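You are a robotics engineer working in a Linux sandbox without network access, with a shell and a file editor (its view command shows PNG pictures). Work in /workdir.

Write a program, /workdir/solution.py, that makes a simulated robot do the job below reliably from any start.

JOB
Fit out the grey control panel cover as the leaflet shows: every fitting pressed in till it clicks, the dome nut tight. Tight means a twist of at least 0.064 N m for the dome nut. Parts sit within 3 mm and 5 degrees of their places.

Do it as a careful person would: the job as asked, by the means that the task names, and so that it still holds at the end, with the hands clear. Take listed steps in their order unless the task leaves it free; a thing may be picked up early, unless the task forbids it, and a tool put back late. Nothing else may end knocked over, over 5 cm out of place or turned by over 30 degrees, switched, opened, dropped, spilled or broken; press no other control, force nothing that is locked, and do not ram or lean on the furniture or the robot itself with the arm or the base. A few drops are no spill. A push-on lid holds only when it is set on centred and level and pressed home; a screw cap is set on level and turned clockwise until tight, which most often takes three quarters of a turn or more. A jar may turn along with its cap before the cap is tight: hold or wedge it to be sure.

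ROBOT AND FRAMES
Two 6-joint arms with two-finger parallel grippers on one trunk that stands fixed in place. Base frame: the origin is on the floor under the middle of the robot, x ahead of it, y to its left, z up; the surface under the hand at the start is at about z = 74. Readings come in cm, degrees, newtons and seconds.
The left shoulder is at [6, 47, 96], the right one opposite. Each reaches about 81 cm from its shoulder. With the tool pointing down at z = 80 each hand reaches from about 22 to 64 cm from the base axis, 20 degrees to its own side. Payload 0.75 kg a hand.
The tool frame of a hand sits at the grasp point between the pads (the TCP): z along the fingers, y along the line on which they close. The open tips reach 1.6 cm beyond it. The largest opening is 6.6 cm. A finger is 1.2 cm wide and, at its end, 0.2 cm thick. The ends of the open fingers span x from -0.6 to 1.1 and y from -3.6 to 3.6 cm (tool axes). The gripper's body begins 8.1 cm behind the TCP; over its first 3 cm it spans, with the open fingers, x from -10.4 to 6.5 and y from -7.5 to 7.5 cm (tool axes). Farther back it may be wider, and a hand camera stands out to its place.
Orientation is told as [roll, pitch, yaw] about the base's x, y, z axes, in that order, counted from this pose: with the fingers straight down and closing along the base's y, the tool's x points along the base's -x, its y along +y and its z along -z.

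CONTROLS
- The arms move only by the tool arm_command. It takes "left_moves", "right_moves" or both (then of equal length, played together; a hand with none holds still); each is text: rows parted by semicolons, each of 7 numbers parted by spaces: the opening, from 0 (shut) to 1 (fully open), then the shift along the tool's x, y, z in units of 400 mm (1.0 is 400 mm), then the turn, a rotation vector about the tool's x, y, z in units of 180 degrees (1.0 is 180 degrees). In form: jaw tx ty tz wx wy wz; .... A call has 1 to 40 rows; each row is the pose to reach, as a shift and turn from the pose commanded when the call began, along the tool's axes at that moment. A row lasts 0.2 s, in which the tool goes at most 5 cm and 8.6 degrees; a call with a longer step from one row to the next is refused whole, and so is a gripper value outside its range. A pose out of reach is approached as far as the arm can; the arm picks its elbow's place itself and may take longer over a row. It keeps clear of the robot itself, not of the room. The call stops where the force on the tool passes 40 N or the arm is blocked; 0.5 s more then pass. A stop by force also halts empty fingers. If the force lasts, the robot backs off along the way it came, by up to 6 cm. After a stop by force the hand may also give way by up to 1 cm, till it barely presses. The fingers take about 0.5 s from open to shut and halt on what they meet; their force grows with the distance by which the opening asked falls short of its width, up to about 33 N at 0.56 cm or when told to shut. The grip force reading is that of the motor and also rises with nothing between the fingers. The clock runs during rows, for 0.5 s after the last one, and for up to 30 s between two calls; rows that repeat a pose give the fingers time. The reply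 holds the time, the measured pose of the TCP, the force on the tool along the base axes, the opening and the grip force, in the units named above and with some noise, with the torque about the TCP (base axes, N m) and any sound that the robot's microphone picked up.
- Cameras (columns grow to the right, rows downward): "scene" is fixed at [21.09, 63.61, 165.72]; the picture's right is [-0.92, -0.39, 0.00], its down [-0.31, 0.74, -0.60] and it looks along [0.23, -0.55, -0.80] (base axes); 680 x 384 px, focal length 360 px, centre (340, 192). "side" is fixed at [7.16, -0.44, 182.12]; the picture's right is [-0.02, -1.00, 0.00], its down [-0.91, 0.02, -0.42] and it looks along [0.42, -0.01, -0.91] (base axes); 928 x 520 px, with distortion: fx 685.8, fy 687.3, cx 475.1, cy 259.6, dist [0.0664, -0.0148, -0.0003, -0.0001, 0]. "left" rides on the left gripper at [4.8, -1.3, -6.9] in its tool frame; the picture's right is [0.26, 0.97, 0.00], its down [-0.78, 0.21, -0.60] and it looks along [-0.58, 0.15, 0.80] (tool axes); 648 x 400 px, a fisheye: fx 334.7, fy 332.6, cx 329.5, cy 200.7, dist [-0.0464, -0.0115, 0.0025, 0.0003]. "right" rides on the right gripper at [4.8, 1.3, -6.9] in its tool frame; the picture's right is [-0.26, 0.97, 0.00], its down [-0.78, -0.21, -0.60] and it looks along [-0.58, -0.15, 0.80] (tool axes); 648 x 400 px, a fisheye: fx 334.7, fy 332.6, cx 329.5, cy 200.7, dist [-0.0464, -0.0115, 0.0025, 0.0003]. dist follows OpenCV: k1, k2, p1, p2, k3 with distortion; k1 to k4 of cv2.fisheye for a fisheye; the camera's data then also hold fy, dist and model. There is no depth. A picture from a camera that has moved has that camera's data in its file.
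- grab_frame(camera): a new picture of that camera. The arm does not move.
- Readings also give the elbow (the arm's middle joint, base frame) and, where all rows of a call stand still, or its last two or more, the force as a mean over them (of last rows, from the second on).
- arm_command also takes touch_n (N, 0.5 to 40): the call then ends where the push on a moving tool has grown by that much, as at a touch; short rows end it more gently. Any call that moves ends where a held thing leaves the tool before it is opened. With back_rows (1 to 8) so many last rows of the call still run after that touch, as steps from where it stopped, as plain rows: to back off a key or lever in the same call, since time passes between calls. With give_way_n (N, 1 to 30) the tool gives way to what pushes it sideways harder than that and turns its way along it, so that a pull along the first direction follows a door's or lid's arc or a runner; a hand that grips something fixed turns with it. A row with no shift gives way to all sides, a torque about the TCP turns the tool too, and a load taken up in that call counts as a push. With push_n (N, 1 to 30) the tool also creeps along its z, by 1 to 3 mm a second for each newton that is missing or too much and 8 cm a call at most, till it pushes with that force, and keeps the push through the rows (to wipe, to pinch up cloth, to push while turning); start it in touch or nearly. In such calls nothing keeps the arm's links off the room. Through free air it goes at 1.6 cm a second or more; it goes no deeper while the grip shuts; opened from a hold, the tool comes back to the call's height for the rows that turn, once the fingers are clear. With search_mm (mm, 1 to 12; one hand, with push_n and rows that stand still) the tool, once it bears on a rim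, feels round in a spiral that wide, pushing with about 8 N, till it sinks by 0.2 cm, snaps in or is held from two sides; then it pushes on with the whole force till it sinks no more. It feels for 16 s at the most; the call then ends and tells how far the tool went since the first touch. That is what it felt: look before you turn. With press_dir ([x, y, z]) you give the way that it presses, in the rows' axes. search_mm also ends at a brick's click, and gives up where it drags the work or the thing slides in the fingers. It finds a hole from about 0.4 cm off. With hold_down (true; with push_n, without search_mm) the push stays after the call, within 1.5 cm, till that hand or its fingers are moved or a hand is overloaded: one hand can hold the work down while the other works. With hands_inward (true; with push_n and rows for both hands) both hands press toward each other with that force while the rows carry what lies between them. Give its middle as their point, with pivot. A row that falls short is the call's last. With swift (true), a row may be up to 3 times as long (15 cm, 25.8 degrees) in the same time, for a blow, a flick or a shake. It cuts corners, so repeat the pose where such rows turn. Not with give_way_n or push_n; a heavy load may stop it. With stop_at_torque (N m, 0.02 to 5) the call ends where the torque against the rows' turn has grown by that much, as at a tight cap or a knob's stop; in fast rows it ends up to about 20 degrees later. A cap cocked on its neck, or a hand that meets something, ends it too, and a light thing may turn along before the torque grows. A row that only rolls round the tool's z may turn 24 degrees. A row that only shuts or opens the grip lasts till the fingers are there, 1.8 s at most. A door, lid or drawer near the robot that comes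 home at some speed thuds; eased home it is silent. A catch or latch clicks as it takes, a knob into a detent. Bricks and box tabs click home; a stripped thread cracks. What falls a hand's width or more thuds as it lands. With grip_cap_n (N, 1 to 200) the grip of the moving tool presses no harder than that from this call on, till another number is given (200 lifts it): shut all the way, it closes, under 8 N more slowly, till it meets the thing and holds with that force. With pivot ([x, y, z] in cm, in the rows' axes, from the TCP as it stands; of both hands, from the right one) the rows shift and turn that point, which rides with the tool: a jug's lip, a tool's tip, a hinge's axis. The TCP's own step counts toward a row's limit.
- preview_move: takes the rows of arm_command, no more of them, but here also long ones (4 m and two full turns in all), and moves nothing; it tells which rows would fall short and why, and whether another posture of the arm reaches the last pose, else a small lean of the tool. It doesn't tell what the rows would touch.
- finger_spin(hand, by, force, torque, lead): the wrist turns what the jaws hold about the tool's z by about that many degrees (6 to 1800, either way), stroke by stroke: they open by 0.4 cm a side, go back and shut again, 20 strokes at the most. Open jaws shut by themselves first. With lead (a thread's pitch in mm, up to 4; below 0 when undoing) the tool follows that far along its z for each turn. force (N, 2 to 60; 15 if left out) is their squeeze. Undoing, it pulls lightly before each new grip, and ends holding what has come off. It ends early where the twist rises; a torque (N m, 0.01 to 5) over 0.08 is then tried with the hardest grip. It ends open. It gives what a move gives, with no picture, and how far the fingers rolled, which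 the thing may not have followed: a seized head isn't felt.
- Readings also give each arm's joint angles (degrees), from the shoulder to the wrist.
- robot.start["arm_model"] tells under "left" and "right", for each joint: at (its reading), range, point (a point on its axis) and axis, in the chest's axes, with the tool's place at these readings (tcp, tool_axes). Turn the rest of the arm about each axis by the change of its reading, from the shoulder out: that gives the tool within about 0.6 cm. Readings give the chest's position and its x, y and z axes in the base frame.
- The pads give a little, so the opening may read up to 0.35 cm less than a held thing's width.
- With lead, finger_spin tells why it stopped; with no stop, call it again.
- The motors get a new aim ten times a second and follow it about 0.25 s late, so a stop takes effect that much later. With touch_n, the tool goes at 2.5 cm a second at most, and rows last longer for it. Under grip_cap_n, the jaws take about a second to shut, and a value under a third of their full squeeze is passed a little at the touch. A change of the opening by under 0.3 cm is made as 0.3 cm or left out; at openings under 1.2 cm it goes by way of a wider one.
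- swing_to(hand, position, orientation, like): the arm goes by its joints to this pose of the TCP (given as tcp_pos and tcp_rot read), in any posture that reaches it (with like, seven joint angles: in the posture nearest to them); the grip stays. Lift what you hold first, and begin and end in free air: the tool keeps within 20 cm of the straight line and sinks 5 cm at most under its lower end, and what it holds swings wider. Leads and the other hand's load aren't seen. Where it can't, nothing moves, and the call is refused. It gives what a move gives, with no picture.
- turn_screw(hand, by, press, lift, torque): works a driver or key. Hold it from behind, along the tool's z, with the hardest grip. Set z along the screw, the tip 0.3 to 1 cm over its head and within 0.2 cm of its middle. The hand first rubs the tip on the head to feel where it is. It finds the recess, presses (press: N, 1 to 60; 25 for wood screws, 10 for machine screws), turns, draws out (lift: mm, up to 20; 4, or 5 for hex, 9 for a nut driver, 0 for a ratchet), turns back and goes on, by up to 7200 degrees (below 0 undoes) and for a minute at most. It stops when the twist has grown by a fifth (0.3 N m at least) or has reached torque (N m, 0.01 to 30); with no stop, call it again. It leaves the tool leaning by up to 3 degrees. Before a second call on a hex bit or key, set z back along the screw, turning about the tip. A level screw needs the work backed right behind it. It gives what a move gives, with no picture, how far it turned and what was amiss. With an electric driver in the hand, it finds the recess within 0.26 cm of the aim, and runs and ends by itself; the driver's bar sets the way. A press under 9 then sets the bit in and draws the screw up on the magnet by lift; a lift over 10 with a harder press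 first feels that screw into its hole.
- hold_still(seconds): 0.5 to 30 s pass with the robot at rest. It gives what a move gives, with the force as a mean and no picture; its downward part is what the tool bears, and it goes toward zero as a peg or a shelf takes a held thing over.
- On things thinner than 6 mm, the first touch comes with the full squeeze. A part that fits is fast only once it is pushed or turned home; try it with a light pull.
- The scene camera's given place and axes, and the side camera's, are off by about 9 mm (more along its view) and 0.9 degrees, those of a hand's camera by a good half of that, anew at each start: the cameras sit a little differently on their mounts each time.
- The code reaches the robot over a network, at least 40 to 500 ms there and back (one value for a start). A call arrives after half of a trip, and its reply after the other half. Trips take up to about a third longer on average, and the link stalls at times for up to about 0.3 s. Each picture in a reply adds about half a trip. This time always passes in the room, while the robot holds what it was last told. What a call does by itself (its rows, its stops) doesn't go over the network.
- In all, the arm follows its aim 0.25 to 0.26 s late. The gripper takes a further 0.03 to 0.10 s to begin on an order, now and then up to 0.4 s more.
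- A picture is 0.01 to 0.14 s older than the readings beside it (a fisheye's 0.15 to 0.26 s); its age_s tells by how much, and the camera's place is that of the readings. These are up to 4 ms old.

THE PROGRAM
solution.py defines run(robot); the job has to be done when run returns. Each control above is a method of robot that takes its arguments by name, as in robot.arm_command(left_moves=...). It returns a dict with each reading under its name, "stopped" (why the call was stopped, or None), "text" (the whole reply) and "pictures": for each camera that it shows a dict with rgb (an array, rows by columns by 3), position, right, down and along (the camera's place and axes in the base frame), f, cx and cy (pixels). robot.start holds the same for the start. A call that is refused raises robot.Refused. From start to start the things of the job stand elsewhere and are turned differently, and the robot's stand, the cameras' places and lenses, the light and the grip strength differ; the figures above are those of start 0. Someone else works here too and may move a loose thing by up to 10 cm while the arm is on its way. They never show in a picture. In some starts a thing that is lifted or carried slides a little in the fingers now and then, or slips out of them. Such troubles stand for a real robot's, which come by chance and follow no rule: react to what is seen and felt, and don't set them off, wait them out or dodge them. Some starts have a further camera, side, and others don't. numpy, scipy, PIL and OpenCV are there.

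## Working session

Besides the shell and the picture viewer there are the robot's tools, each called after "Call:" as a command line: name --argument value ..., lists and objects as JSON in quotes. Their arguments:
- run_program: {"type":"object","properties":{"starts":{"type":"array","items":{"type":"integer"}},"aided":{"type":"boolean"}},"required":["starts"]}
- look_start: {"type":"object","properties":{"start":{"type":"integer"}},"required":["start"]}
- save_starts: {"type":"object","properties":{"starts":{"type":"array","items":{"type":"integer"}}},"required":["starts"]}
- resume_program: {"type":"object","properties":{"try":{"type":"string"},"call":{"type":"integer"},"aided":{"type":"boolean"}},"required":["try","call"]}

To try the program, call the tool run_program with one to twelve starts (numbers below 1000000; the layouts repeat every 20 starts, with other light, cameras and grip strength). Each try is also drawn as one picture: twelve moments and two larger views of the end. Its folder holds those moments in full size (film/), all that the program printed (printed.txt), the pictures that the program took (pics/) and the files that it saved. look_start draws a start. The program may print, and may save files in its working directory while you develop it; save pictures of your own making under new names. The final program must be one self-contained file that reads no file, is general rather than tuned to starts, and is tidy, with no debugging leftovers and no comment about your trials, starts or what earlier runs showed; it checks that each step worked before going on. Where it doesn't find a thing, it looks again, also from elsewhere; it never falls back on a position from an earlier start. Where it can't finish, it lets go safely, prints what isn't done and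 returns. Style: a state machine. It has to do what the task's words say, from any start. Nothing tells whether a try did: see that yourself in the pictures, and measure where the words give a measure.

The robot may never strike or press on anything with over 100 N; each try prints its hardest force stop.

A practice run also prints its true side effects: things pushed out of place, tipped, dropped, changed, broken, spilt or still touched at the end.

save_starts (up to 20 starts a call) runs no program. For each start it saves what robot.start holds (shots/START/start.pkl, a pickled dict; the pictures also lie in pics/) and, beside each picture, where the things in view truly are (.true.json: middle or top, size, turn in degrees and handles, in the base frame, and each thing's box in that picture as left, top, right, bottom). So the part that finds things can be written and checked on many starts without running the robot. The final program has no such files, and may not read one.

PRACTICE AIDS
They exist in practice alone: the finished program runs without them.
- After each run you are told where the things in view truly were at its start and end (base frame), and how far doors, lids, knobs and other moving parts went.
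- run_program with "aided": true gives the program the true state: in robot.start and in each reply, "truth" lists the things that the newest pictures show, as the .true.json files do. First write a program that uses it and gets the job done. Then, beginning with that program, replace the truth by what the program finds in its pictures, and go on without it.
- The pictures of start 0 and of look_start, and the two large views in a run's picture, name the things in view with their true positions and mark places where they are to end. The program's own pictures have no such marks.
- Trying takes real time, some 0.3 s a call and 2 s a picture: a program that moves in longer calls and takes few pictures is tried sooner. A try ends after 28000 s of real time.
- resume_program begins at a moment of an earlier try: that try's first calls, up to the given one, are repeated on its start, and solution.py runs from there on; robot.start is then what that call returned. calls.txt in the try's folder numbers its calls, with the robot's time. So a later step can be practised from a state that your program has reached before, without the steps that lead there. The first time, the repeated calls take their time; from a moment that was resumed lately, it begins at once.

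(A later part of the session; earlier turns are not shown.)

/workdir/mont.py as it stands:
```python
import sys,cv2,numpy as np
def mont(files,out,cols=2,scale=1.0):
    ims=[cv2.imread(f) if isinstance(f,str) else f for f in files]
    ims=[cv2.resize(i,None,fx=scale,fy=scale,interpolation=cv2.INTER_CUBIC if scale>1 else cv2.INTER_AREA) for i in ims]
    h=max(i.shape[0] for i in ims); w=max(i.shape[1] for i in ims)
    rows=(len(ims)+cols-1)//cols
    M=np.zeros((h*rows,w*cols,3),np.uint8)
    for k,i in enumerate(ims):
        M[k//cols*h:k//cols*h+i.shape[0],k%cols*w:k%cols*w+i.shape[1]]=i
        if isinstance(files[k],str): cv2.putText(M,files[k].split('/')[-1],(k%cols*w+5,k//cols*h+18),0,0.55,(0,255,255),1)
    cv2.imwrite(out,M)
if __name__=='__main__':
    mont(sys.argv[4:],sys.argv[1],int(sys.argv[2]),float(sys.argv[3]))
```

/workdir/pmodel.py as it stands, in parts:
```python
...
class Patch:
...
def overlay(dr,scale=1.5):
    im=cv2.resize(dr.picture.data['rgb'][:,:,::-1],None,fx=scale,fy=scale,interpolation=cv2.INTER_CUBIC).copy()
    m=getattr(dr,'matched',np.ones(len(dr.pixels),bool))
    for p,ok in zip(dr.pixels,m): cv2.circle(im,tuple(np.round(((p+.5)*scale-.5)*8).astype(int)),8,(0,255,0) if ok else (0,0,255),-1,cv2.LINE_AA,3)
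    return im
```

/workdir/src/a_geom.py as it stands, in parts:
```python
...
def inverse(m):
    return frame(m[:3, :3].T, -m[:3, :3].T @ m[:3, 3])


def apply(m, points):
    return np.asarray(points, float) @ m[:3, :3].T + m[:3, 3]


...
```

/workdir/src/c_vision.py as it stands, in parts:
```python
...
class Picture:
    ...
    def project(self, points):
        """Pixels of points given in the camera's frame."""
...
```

View /workdir/v/m1.png

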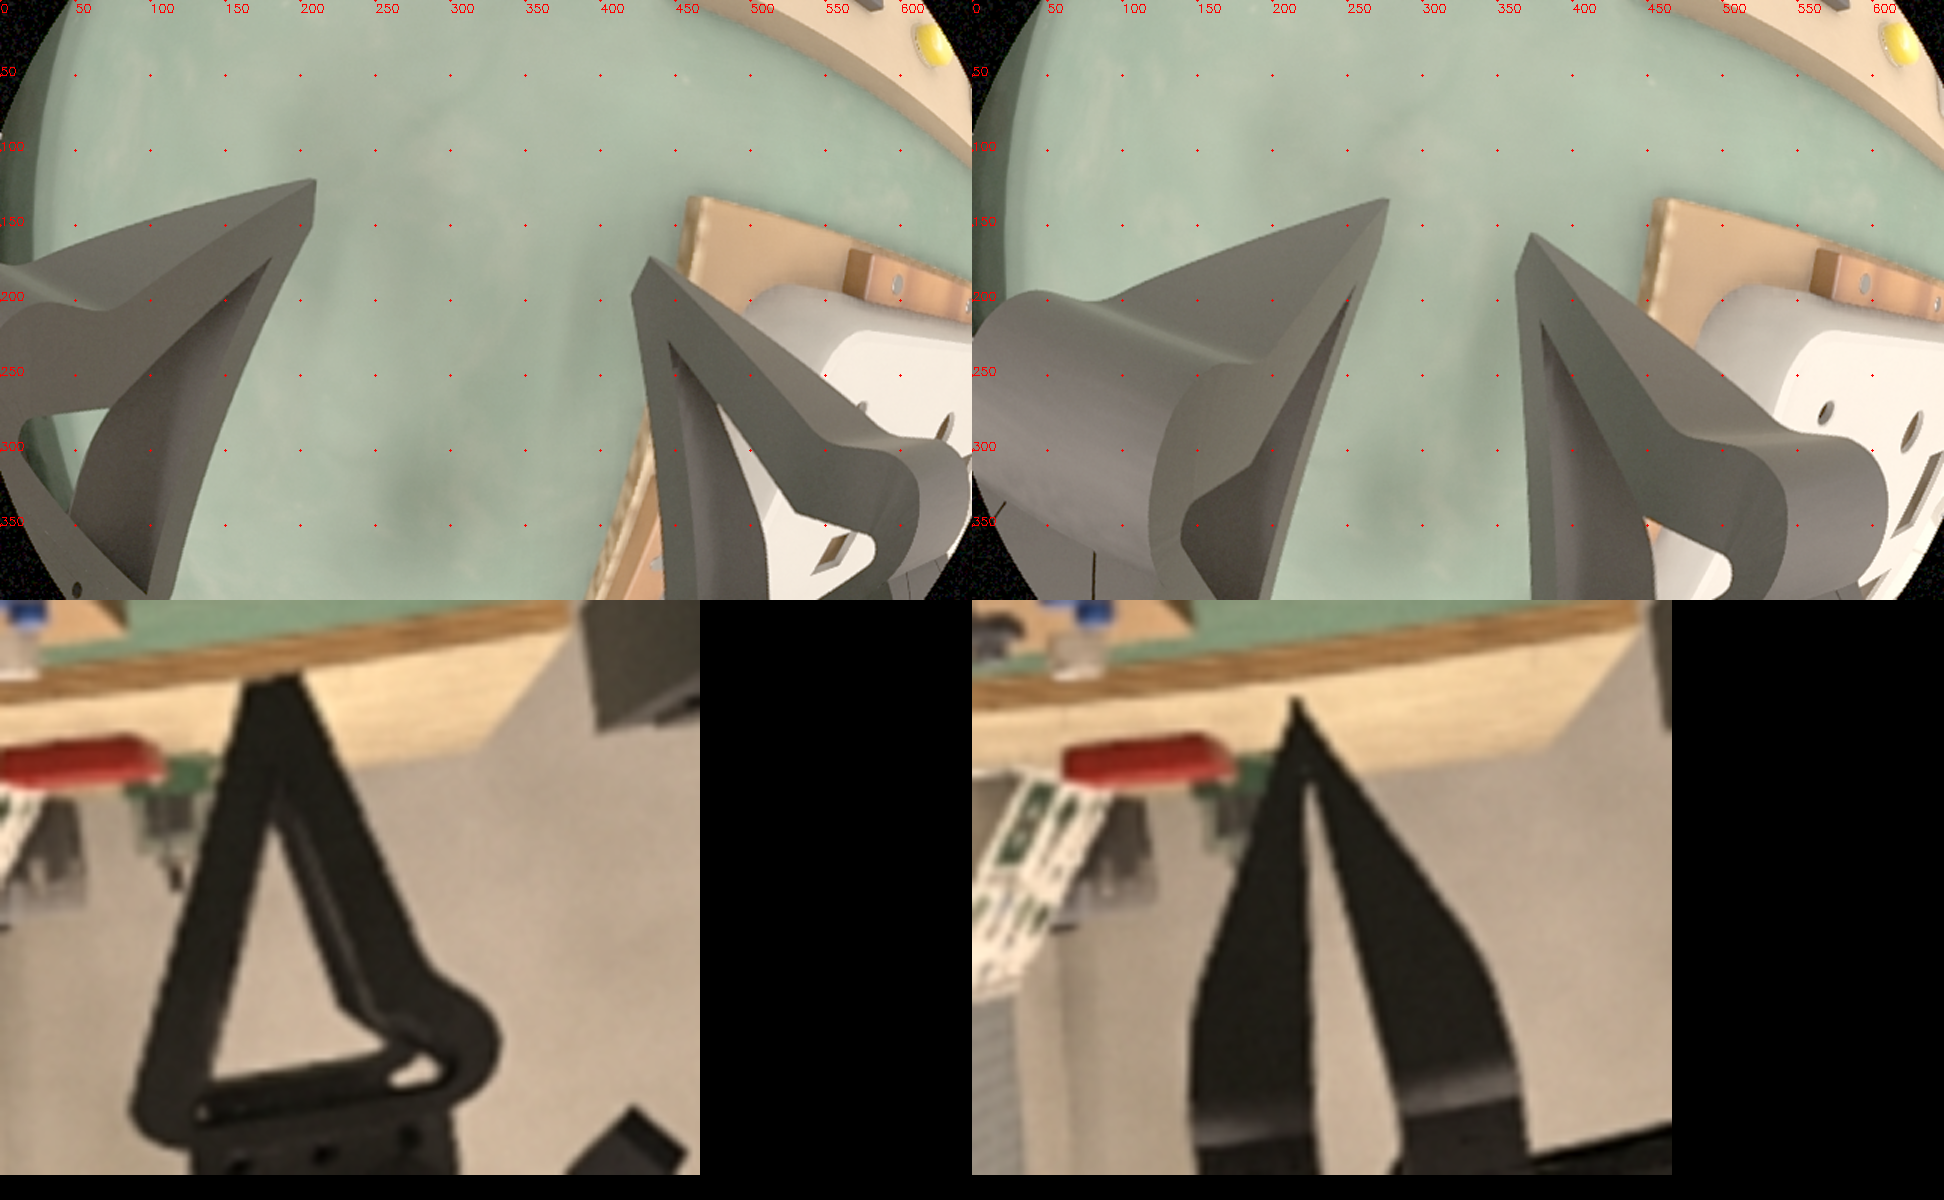

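```bash
cd /workdir; cat > fing.py <<'EOF'
from ba import *
from kin import pose as rpose
L=pickle.load(open('runs/005_start0/log.pkl','rb'))
G=[e for e in L if e[0]=='grab']
def mount(e): return inverse(Picture(e[2]['pictures'][e[1]]).pose)@rpose(e[3],e[1])
for h in ('left','right'): print(h,np.round(inverse(np.mean([mount(e) for e in G if e[1]==h],0))[:3],4).tolist())
pic=Picture(G[40][2]['pictures']['left']); M=mount(G[40])
obs={'tip+':[(210.5,119),(433,171),(278,133),(373,155)],'tip-':[(208,151),(421,195.5),(274,163),(362,182)],'knee':[(70,207),(548,295),(188,243),(472,290)],'kneeo':[(15,177),(585,290),(88,201),(545,287)]}
for k,o in obs.items():
    def res(x): return np.concatenate([pic.project(apply(M,[x[0],x[3]+s*(w/2+x[1]),x[2]]))-uv for uv,(s,w) in zip(o,[(-1,6.59),(1,6.59),(-1,2.69),(1,2.69)])])
    r=least_squares(res,[0,0,0,0]); print(k,r.x,np.abs(r.fun).max())
F0=dict(xa=.5,xb=-.5,zt=1.5,tt=.1,xk=3.0,zk=-3.3,yki=.35,yko=1.9,xe=-1.5,yei=.5,yeo=2.0,xc=2.9,zc=-4.9,rc=1.1,yci=.5,yco=2.1,zm=-1.5,ym=1.4)
def finger(p,w,s):
    f=(p['zt']-p['zm'])/(p['zt']-p['zk'])
    W=[(p['xa'],0,p['zt']),(p['xb'],0,p['zt']),(p['xa'],p['tt'],p['zt']),(p['xb'],p['tt'],p['zt']),(p['xk'],p['yki'],p['zk']),(p['xk'],p['yko'],p['zk']),(p['xe'],p['yei'],-6),(p['xe'],p['yeo'],-6),(2.5,p['yei'],-6),(2.5,p['yeo'],-6),(p['xa']+f*(p['xk']-p['xa']),p['ym'],p['zm'])]
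    B=[(p['xc']+p['rc']*np.cos(a),y,p['zc']+p['rc']*np.sin(a)) for a in np.radians([-60,-30,0,30,60,90,180]) for y in (p['yci'],p['yco'])]
    return [Patch([(np.array(x)+(0,w/2,0))*(1,s,1)],'finger',t) for x,t in ((B,.5),(W,1))]
def hand(p,w): return finger(p,w,1)+finger(p,w,-1)
if __name__=='__main__':
    V=[(e[1],e[3][e[1]+'_gripper_width'],e[2]['pictures'][e[1]],mount(e)) for e in G[40:52]]
    drs=[fit(Picture(v[2]),[(hand(F0,v[1]),v[3])],[0],v[3],[.4,.4,.4,.5,.5,.5],coarse=True)[2] for v in V[:8]]
    mont([overlay(d,1.0) for d in (drs[0],drs[1],drs[6],drs[7])],'v/m1.png',2,1.0)
EOF
python3 fing.py
```

```text
left [[0.2555, -0.7761, -0.5765, 4.774], [0.9668, 0.205, 0.1525, -1.2384], [-0.0001, -0.5963, 0.8028, -6.9204]]
right [[-0.2569, -0.775, -0.5774, 4.7569], [0.9664, -0.2062, -0.1531, 1.265], [-0.0004, -0.5973, 0.802, -6.8606]]
tip+ [ 0.7   0.02  1.31 -0.21] 0.5521057213372558
tip- [-0.19 -0.05  1.16 -0.21] 1.3103419369834342
knee [ 1.68  0.65 -4.16 -0.22] 1.7935389505543071
kneeo [ 1.48  2.72 -3.73 -0.11] 4.133421027617942
```

```bash
cd /workdir; ls -la; ls src runs; wc -l *.py src/*.py; cat src/a_geom.py
```

```text
total 48720
drwxr-xr-x  9 agent agent     4096 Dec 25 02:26 .
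drwxr-xr-x 22 root  root      4096 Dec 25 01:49 ..
-rw-r--r--  1 agent agent     2536 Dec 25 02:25 P.json
drwxr-xr-x  2 agent agent     4096 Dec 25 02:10 __pycache__
-rw-r--r--  1 agent agent     3492 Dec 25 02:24 ba.py
-rw-r--r--  1 agent agent      973 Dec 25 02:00 cam.py
-rw-r--r--  1 agent agent     2525 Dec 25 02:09 dev.py
-rw-r--r--  1 agent agent     1919 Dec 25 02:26 fing.py
-rw-r--r--  1 agent agent     1059 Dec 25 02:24 fit0.py
-rw-r--r--  1 agent agent     2009 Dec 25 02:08 kin.py
-rw-r--r--  1 agent agent      742 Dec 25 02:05 mont.py
drwxr-xr-x  2 agent agent     4096 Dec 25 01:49 pics
-rw-r--r--  1 agent agent     6626 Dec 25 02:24 pmodel.py
drwxr-xr-x  8 agent agent     4096 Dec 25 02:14 runs
drwxr-xr-x 22 agent agent     4096 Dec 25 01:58 shots
-rw-r--r--  1 agent agent     2752 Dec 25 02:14 solution.py
drwxr-xr-x  2 agent agent     4096 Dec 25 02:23 src
drwxr-xr-x  3 agent agent     4096 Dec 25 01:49 start0
drwxr-xr-x  2 agent agent     4096 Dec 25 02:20 v
-rw-r--r--  1 agent agent 24903532 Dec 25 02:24 views0.pkl
-rw-r--r--  1 agent agent 24903532 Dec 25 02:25 views1.pkl
runs:
002_start1
003_start0
004_start0
004_start1
004_start2
005_start0

src:
a_geom.py
c_vision.py
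   55 ba.py
   20 cam.py
   46 dev.py
   22 fing.py
   20 fit0.py
   38 kin.py
   13 mont.py
   68 pmodel.py
   44 solution.py
   58 src/a_geom.py
  260 src/c_vision.py
  644 total
# ---------------------------------------------------------------- geometry
# Poses are 4 x 4 matrices; lengths are in cm and angles in degrees.

DOWN = np.diag([-1.0, 1.0, -1.0])           # tool axes at roll = pitch = yaw = 0


def turn(axis, angle):
    """Rotation matrix about the x (0), y (1) or z (2) axis."""
    c, s = math.cos(math.radians(angle)), math.sin(math.radians(angle))
    i, j = (axis + 1) % 3, (axis + 2) % 3
    m = np.eye(3)
    m[i, i], m[i, j], m[j, i], m[j, j] = c, -s, s, c
    return m


def frame(rotation=None, origin=(0.0, 0.0, 0.0)):
    m = np.eye(4)
    if rotation is not None:
        m[:3, :3] = rotation
    m[:3, 3] = origin
    return m


def shift(x=0.0, y=0.0, z=0.0):
    return frame(None, (x, y, z))


def level(x, y, z, yaw=0.0):
    return frame(turn(2, yaw), (x, y, z))


def inverse(m):
    return frame(m[:3, :3].T, -m[:3, :3].T @ m[:3, 3])


def apply(m, points):
    return np.asarray(points, float) @ m[:3, :3].T + m[:3, 3]


def to_twist(m):
    """Shift and rotation vector of a pose, as six numbers."""
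    return np.r_[m[:3, 3], Rotation.from_matrix(m[:3, :3]).as_rotvec(degrees=True)]


def from_twist(twist):
    return frame(Rotation.from_rotvec(twist[3:], degrees=True).as_matrix(), twist[:3])


def yaw_of(m):
    return math.degrees(math.atan2(m[1, 0] - m[0, 1], m[0, 0] + m[1, 1]))


def tilt_of(m):
    return math.degrees(math.acos(min(1.0, max(-1.0, m[2, 2]))))


def wrap(angle, period=360.0):
    return (angle + period / 2) % period - period / 2
```

```bash
cd /workdir; cat src/c_vision.py; cat P.json
```

```text
# ------------------------------------------------------------------ vision
# A body is a list of convex patches with a pose in the camera's frame. Its
# outlines are drawn, the matching colour steps are sought across them in the
# picture, and the pose is bent until both agree.

HIDDEN = -1                                  # label of pixels that tell nothing


class Picture:
    def __init__(self, data):
        self.data = data
        self.rgb = data["rgb"].astype(np.float32)
        self.height, self.width = self.rgb.shape[:2]
        axes = np.column_stack([data["right"], data["down"], data["along"]])
        self.pose = frame(Rotation.from_matrix(axes).as_matrix(), data["position"])
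        self.fisheye = data.get("model") == "fisheye"
        self.focal = np.array([data["f"], data.get("fy", data["f"])])
        self.centre = np.array([data["cx"], data["cy"]]) - 0.5
        self.gain = np.ones(3)               # colour cast and exposure
        self._blurred = {}

    def blurred(self, sigma):
        if sigma not in self._blurred:
            self._blurred[sigma] = cv2.GaussianBlur(self.rgb, (0, 0), sigma)
        return self._blurred[sigma]

    def project(self, points):
        """Pixels of points given in the camera's frame."""
        xy, z = points[..., :2], points[..., 2]
        k = self.data.get("dist")
        if self.fisheye:
            r = np.maximum(np.hypot(xy[..., 0], xy[..., 1]), 1e-9)
            a = np.minimum(np.arctan2(r, z), 1.9)
            a2 = a * a
            xy = xy * (a * (1 + a2 * (k[0] + a2 * (k[1] + a2 * (k[2] + a2 * k[3])))) / r)[..., None]
        else:
            xy = xy / np.maximum(z, 1.0)[..., None]
            if k is not None:
                r2 = np.minimum((xy * xy).sum(-1), 1.5)
                xy = xy * (1 + r2 * (k[0] + r2 * (k[1] + r2 * k[4])))[..., None]
        return self.centre + self.focal * xy

    def blank_labels(self):
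        labels = np.zeros((self.height, self.width), np.int16)
        return labels

    def inside(self, pixels, margin=3):
        ok = ((pixels >= margin) & (pixels <= (self.width - 1 - margin, self.height - 1 - margin))).all(-1)
        if self.fisheye:
            ok &= np.linalg.norm(pixels - self.centre, axis=-1) < 0.98 * self.focal[0]
        return ok


def sample(image, pixels):
    pixels = pixels.astype(np.float32)
    return cv2.remap(image, pixels[..., 0], pixels[..., 1], cv2.INTER_LINEAR,
                     borderMode=cv2.BORDER_REPLICATE)


def outline(points, eye, spacing):
    """Points along the outline of a convex patch as seen from the eye, with
    the two corners and the fraction that each is interpolated from."""
    rays = points - eye
    flat = rays[:, :2] / np.maximum(np.abs(rays[:, 2:]), 0.05)
    first = cv2.convexHull(flat.astype(np.float32), returnPoints=False)[:, 0]
    second = np.roll(first, -1)
    unit = rays / np.linalg.norm(rays, axis=1)[:, None]
    count = np.ceil(np.linalg.norm(unit[second] - unit[first], axis=1) / spacing).astype(int).clip(1)
    side = np.repeat(np.arange(len(first)), count)
    fraction = (np.arange(len(side)) - (np.cumsum(count) - count)[side]) / count[side]
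    return first[side], second[side], fraction


class Drawing:
    """The bodies as the camera should see them: a label for each pixel and
    points along each visible edge. Later bodies cover earlier ones."""

    def __init__(self, picture, bodies, masks=(), spacing=5.0):
        self.picture, self.labels = picture, picture.blank_labels()
        self.patches, self.owners = [Patch(None, "table")], [-1]
        rims = []
        for index, (patches, pose) in enumerate(bodies):
            eye = inverse(pose)[:3, 3]
            for patch in patches:
                label, fills = len(self.patches), []
                self.patches.append(patch)
                self.owners.append(index)
                for number, points in enumerate(patch.shapes):
                    i, j, f = outline(points, eye, spacing / picture.focal[0])
                    rim = points[i] + (points[j] - points[i]) * f[:, None]
                    pixels = picture.project(apply(pose, rim))
                    fills.append(np.round(pixels * 8).astype(np.int32))
                    rims.append((label, rim, pixels, np.column_stack([np.full(len(i), number), i, j, f])))
                self._fill(fills, label)
        for polygon, margin in masks:
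            polygon = np.round(polygon * 8).astype(np.int32)
            cv2.fillPoly(self.labels, [polygon], HIDDEN, shift=3)
            cv2.polylines(self.labels, [polygon], True, HIDDEN, 2 * margin + 1, shift=3)
        self._find_edges(rims)

    def _fill(self, polygons, label):
        """Paints where all the polygons overlap: a bore shows its depth only
        where both of its ends line up."""
        if len(polygons) == 1:
            cv2.fillPoly(self.labels, polygons, label, shift=3)
            return
        count = np.zeros(self.labels.shape, np.uint8)
        for polygon in polygons:
            count += cv2.fillPoly(np.zeros_like(count), [polygon], 1, shift=3)
        self.labels[count == len(polygons)] = label

    def label_at(self, pixels):
        at = np.round(pixels).astype(int)
        return self.labels[at[:, 1].clip(0, self.picture.height - 1), at[:, 0].clip(0, self.picture.width - 1)]

    def _find_edges(self, rims):
        label = np.concatenate([np.full(len(r[1]), r[0]) for r in rims])
        start = np.concatenate([r[2] for r in rims])
        along = np.concatenate([np.roll(r[2], -1, 0) - r[2] for r in rims])
        middle = np.concatenate([(r[1] + np.roll(r[1], -1, 0)) / 2 for r in rims])
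        centre = np.concatenate([np.broadcast_to(r[2].mean(0), r[2].shape) for r in rims])
        source = np.concatenate([r[3] for r in rims])
        pixels = start + along / 2
        length = np.linalg.norm(along, axis=1)
        normal = along[:, ::-1] * (1, -1) / np.maximum(length, 1e-6)[:, None]
        normal *= np.sign(((pixels - centre) * normal).sum(1))[:, None]
        inner, outer = self.label_at(pixels - 1.7 * normal), self.label_at(pixels + 1.7 * normal)
        colours = np.array([COLOURS[p.colour] for p in self.patches], float)
        step = colours[label] - colours[outer]
        trust = np.array([p.trust for p in self.patches])[label] * np.minimum(length / 5.0, 1.0)
        keep = ((inner == label) & (outer != label) & (outer != HIDDEN) & (outer < label) & (trust > 0)
                & (self.label_at(pixels + 4 * normal) != HIDDEN)
                & (np.linalg.norm(step, axis=1) > 28) & self.picture.inside(pixels))
        self.points, self.pixels, self.normal = middle[keep], pixels[keep], normal[keep]
        self.label, self.step, self.trust = label[keep], step[keep], trust[keep]
        self.owner = np.array(self.owners)[self.label]
        self.source, self.outer = source[keep], outer[keep]

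    def seek(self, reach):
        """How far outward of each edge point the picture shows the expected
        colour step (px), and how clearly (0 to 1)."""
        offsets = np.arange(-reach - 2, reach + 2.01, 0.5)
        if not len(self.pixels):
            return np.zeros(0), np.zeros(0)
        line = self.pixels[:, None] + offsets[None, :, None] * self.normal[:, None]
        values = sample(self.picture.blurred(0.6), line) / self.picture.gain
        size = np.linalg.norm(self.step, axis=1)[:, None]
        change = values[:, :-4] - values[:, 4:]
        slope = np.einsum("nkc,nc->nk", change, self.step / size)
        agree = slope / (np.linalg.norm(change, axis=2) + 3.0)
        score = np.clip(slope / size, 0, None) * np.clip(agree, 0, 1) ** 2
        offsets = offsets[2:-2]
        peak = (score[:, 1:-1] >= score[:, :-2]) & (score[:, 1:-1] > score[:, 2:])
        merit = np.minimum(score[:, 1:-1], 0.5) * peak * (1 - 0.5 * (offsets[1:-1] / (reach + 1)) ** 2)
        best = merit.argmax(1) + 1
        rows = np.arange(len(best))
        a, b, c = score[rows, best - 1], score[rows, best], score[rows, best + 1]
        found = offsets[best] + 0.25 * np.clip((a - c) / np.minimum(a - 2 * b + c, -1e-6), -1, 1)
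        clarity = np.clip((b - 0.06) / 0.2, 0, 1) * (merit[rows, best - 1] > 0)
        return found, clarity

    def search(self, pivot, spread):
        """The twist about the pivot that lays the chosen edges best on the
        picture. Each small group of edge points scores every shift nearby;
        twists drawn at random, ever nearer the best, collect those scores."""
        index = np.flatnonzero(self.chosen)
        index = index[::1 + len(index) // 450]
        cell = np.floor(self.pixels[index] / 70).astype(int) @ (1, 100)
        _, group = np.unique(cell, return_inverse=True)
        member = (group == np.arange(group.max() + 1)[:, None]).astype(np.float32)
        middles = member @ self.seen[index] / member.sum(1)[:, None]
        across = [pixel_jacobian(self.picture, middles, np.array(d, float), pivot) for d in ((1, 0), (0, 1))]
        size_px = np.median(np.linalg.norm(np.hstack(across) * np.tile(spread, 2), axis=1))
        pitch = 2 if size_px < 12 else 3 if size_px < 30 else 4
        half = int(np.clip(2.2 * size_px / pitch, 5, 22))
        image = self.picture.blurred(0.7 * pitch) / self.picture.gain.astype(np.float32)
        dx, dy = (cv2.Sobel(image, cv2.CV_32F, *d, scale=-0.125) for d in ((1, 0), (0, 1)))
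        grid = np.arange(-half, half + 1) * pitch
        at = self.pixels[index, None] + np.stack(np.meshgrid(grid, grid), -1).reshape(-1, 2)
        normal, step = self.normal[index].astype(np.float32), self.step[index].astype(np.float32)
        change = sample(dx, at) * normal[:, 0, None, None] + sample(dy, at) * normal[:, 1, None, None]
        size = np.linalg.norm(step, axis=1)[:, None]
        slope = np.einsum("nkc,nc->nk", change, step / size)
        agree = np.clip(slope / (np.sqrt((change * change).sum(2)) + 0.6), 0, 1)
        score = np.clip(slope / size * pitch / 0.25, 0, 1) * agree ** 2 * self.picture.inside(at, 0)
        maps = ((member * self.trust[index]) @ score).reshape(-1, len(grid), len(grid)).astype(np.float32)
        rng = np.random.default_rng(0)
        best, rows = np.zeros((1, 6)), np.arange(len(maps))
        for blur, scatter, count in ((1.6, 1.0, 30000), (1.0, 0.35, 15000), (0.6, 0.15, 6000), (0.3, 0.06, 3000)):
            soft = np.pad([cv2.GaussianBlur(m, (0, 0), blur) for m in maps], ((0, 0), (1, 1), (1, 1)))
            twists = np.vstack([best, best[rng.integers(len(best), size=count)]
                                + rng.normal(size=(count, 6)) * scatter * np.asarray(spread)])
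            u, v = ((twists @ j.T / pitch + half + 1.5).astype(int).clip(0, 2 * half + 2) for j in across)
            total = soft[rows, v, u].sum(1) * (1 - 0.008 * ((twists / spread) ** 2).sum(1))
            best = twists[np.argsort(-total)[:40]]
        return best[0]

    def measure_gain(self):
        """Sets the picture's colour gain from its large, plain faces."""
        labels = self.labels[::6, ::6]
        plain = np.array([p.colour in ("cover", "board") for p in self.patches] + [False])[labels]
        if plain.sum() > 40:
            colours = np.array([COLOURS[p.colour] for p in self.patches], float)
            ratio = self.picture.rgb[::6, ::6][plain] / colours[labels[plain]]
            self.picture.gain = np.clip(np.median(ratio, axis=0), 0.4, 1.6)


def pixel_jacobian(picture, points, normal, pivot):
    """How far each point moves along its normal (px) for a small twist about
    the pivot frame; the points and the pivot are in the camera's frame."""
    base = picture.project(points)
    slope = np.stack([((picture.project(points + 1e-3 * axis) - base) * normal).sum(1) * 1e3
                      for axis in pivot[:3, :3].T], 1)
    local = apply(inverse(pivot), points)
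    return np.hstack([slope, np.cross(local, slope) * math.pi / 180])


def fit(picture, bodies, moving, pivot, spread, masks=(), reaches=(10, 5, 3, 2), coarse=False):
    """Moves the bodies numbered in `moving` as one until they match the picture.

    `spread` is how far they are thought to be off, as a twist about `pivot`.
    Returns the motion (camera frame), the standard errors of that twist and
    the final drawing, whose `matched` tells which edge points were confirmed.
    """
    motion, weight = np.eye(4), np.diag(1 / np.asarray(spread, float) ** 2)
    information = weight

    def draw():
        moved = [(p, motion @ pose if i in moving else pose) for i, (p, pose) in enumerate(bodies)]
        result = Drawing(picture, moved, masks)
        result.chosen = np.isin(result.owner, moving)
        poses = np.array([pose for _, pose in moved])[result.owner]
        result.seen = np.einsum("nij,nj->ni", poses[:, :3, :3], result.points) + poses[:, :3, 3]
        return result

    def solve(jacobian, offset, trust, scale):
        prior = to_twist(inverse(pivot) @ motion @ pivot)
        twist = np.zeros(6)
        for soften in (4.0, 2.0, 1.0, 1.0):
            w = trust / (1 + ((offset - jacobian @ twist) / (scale * soften)) ** 2) ** 2
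            normal_matrix = (jacobian.T * w) @ jacobian / 4.0 + weight
            twist = np.linalg.solve(normal_matrix, (jacobian.T * w) @ offset / 4.0 - weight @ prior)
        return pivot @ from_twist(prior + twist) @ inverse(pivot), normal_matrix

    drawing = draw()
    drawing.measure_gain()
    if coarse and drawing.chosen.sum() > 8:
        motion = pivot @ from_twist(drawing.search(pivot, spread)) @ inverse(pivot)
        drawing = draw()
        drawing.measure_gain()
    for reach in reaches:
        use = drawing.chosen
        if use.sum() > 5:
            offset, clarity = drawing.seek(reach)
            jacobian = pixel_jacobian(picture, drawing.seen[use], drawing.normal[use], pivot)
            motion, information = solve(jacobian, offset[use], (drawing.trust * clarity)[use], 0.7 + 0.25 * reach)
            drawing = draw()
    drawing.offset, drawing.clarity = drawing.seek(3)
    drawing.matched = (np.abs(drawing.offset) < 1.6) & (drawing.clarity > 0.3)
    return motion, np.sqrt(np.diag(np.linalg.inv(information))), drawing
{"rv_r": 0.7726530633845107, "rv_h": 0.9461130208388108, "gm_r": 1.344515737261279, "gm_h": 0.9768219219437357, "gm_i": 0.5, "lp_r": 0.9346912364641328, "lp_h": 0.885039994722276, "lp_t": 1.6608151446626351, "ky_a": 1.164043088989407, "ky_b": 1.5505328401152647, "ky_h": 0.8894063687922127, "kc_a": 0.7342785298062728, "kc_b": 1.1198222798040671, "kc_h": 1.2767985503853951, "gl_a": 1.270703236998675, "gl_h": 0.9200298728101521, "gl_r": 0.7994113283324901, "gl_t": 1.821657835517188, "gl_i": 0.3650884606527032, "gr_a": 1.999515979802686, "gr_b": 2.768455903578756, "gr_h": 0.9325719383232062, "gs_a": 1.3336213570074482, "gs_b": 2.1815074199519873, "gs_w": 0.14022222489158637, "bz_a": 2.7762964609502956, "bz_b": 4.479974740913097, "bz_h":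 0.9549157610838896, "bi_a": 1.5919049712334858, "bi_b": 3.191537570595216, "co_r": 2.1858083610641112, "co_h": 0.8760002989525318, "co_i": 0.9226997152758497, "st_r": 1.5865781730513429, "st_z": 0.3035811523324197, "st_h": 1.4993300924978805, "st_t": 1.9, "ds_a": 2.0754154300646586, "ds_b": 3.749255798666478, "ds_h": 0.899510015769991, "dg_a": 1.485260782182984, "dg_b": 3.208457482099145, "nt_R": 1.370203805176763, "nt_h": 0.6690406467370448, "nt_r": 1.1514229702820553, "nt_t": 1.8004222998395862, "nt_i": 0.3806233204735573, "nt_ph": 0.005787474365458132, "L_x0": -19.687241259364683, "L_x1": 4.636003302786519, "L_y0": -4.446561975240855, "L_y1": 16.46708276287002, "R_x0": -19.685694699253563, "R_x1": 4.616357788922791, "R_y0": -16.46715754978781, "R_y1": 4.470184018973709, "b_c": 0.7866160361775258, "nut_x": -14.987196533978562, "nut_y": 12.199221604592957, "stop_x": -15.490187128804118, "stop_y": -11.498251501391003, "disp_x": 0.01778319536876538, "disp_y": -10.987640566248306, "c_a": 10.338509775352707, "c_b": 17.417412131129613, "c_c": 1.7259701812044193, "c_t": 8.221151054229811e-05, "h_rx": 7.839939858740048, "h_ry": 14.912382499828228, "h_rr": 0.3957205175896442, "h_gx": 5.357730570919148, "h_gy": 9.595123907572148, "h_ga": 1.5325554432283397, "h_gb": 2.435912235933678, "h_dx": 5.352853386820511, "h_da": 2.124168530434515, "h_db": 3.9617798566009697, "h_mx": 0.0, "h_my": 13.6, "h_mr": 0.9680027792170309, "h_lx": -0.600702522584505, "h_ly": 4.533355894635035, "h_lr": 0.7732009384841421, "h_nx": -5.23068565436088, "h_ny": 9.084533502371363, "h_na": 0.9199588191330856, "h_kx": -6.227402389133108, "h_ky": 2.6232676942916378, "h_ka": 0.8664790658680424, "h_kb": 1.277006276285566, "h_cx": -5.2289863127749845, "h_cy": -9.076693268986665, "h_cr": 1.365129460851479}
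```

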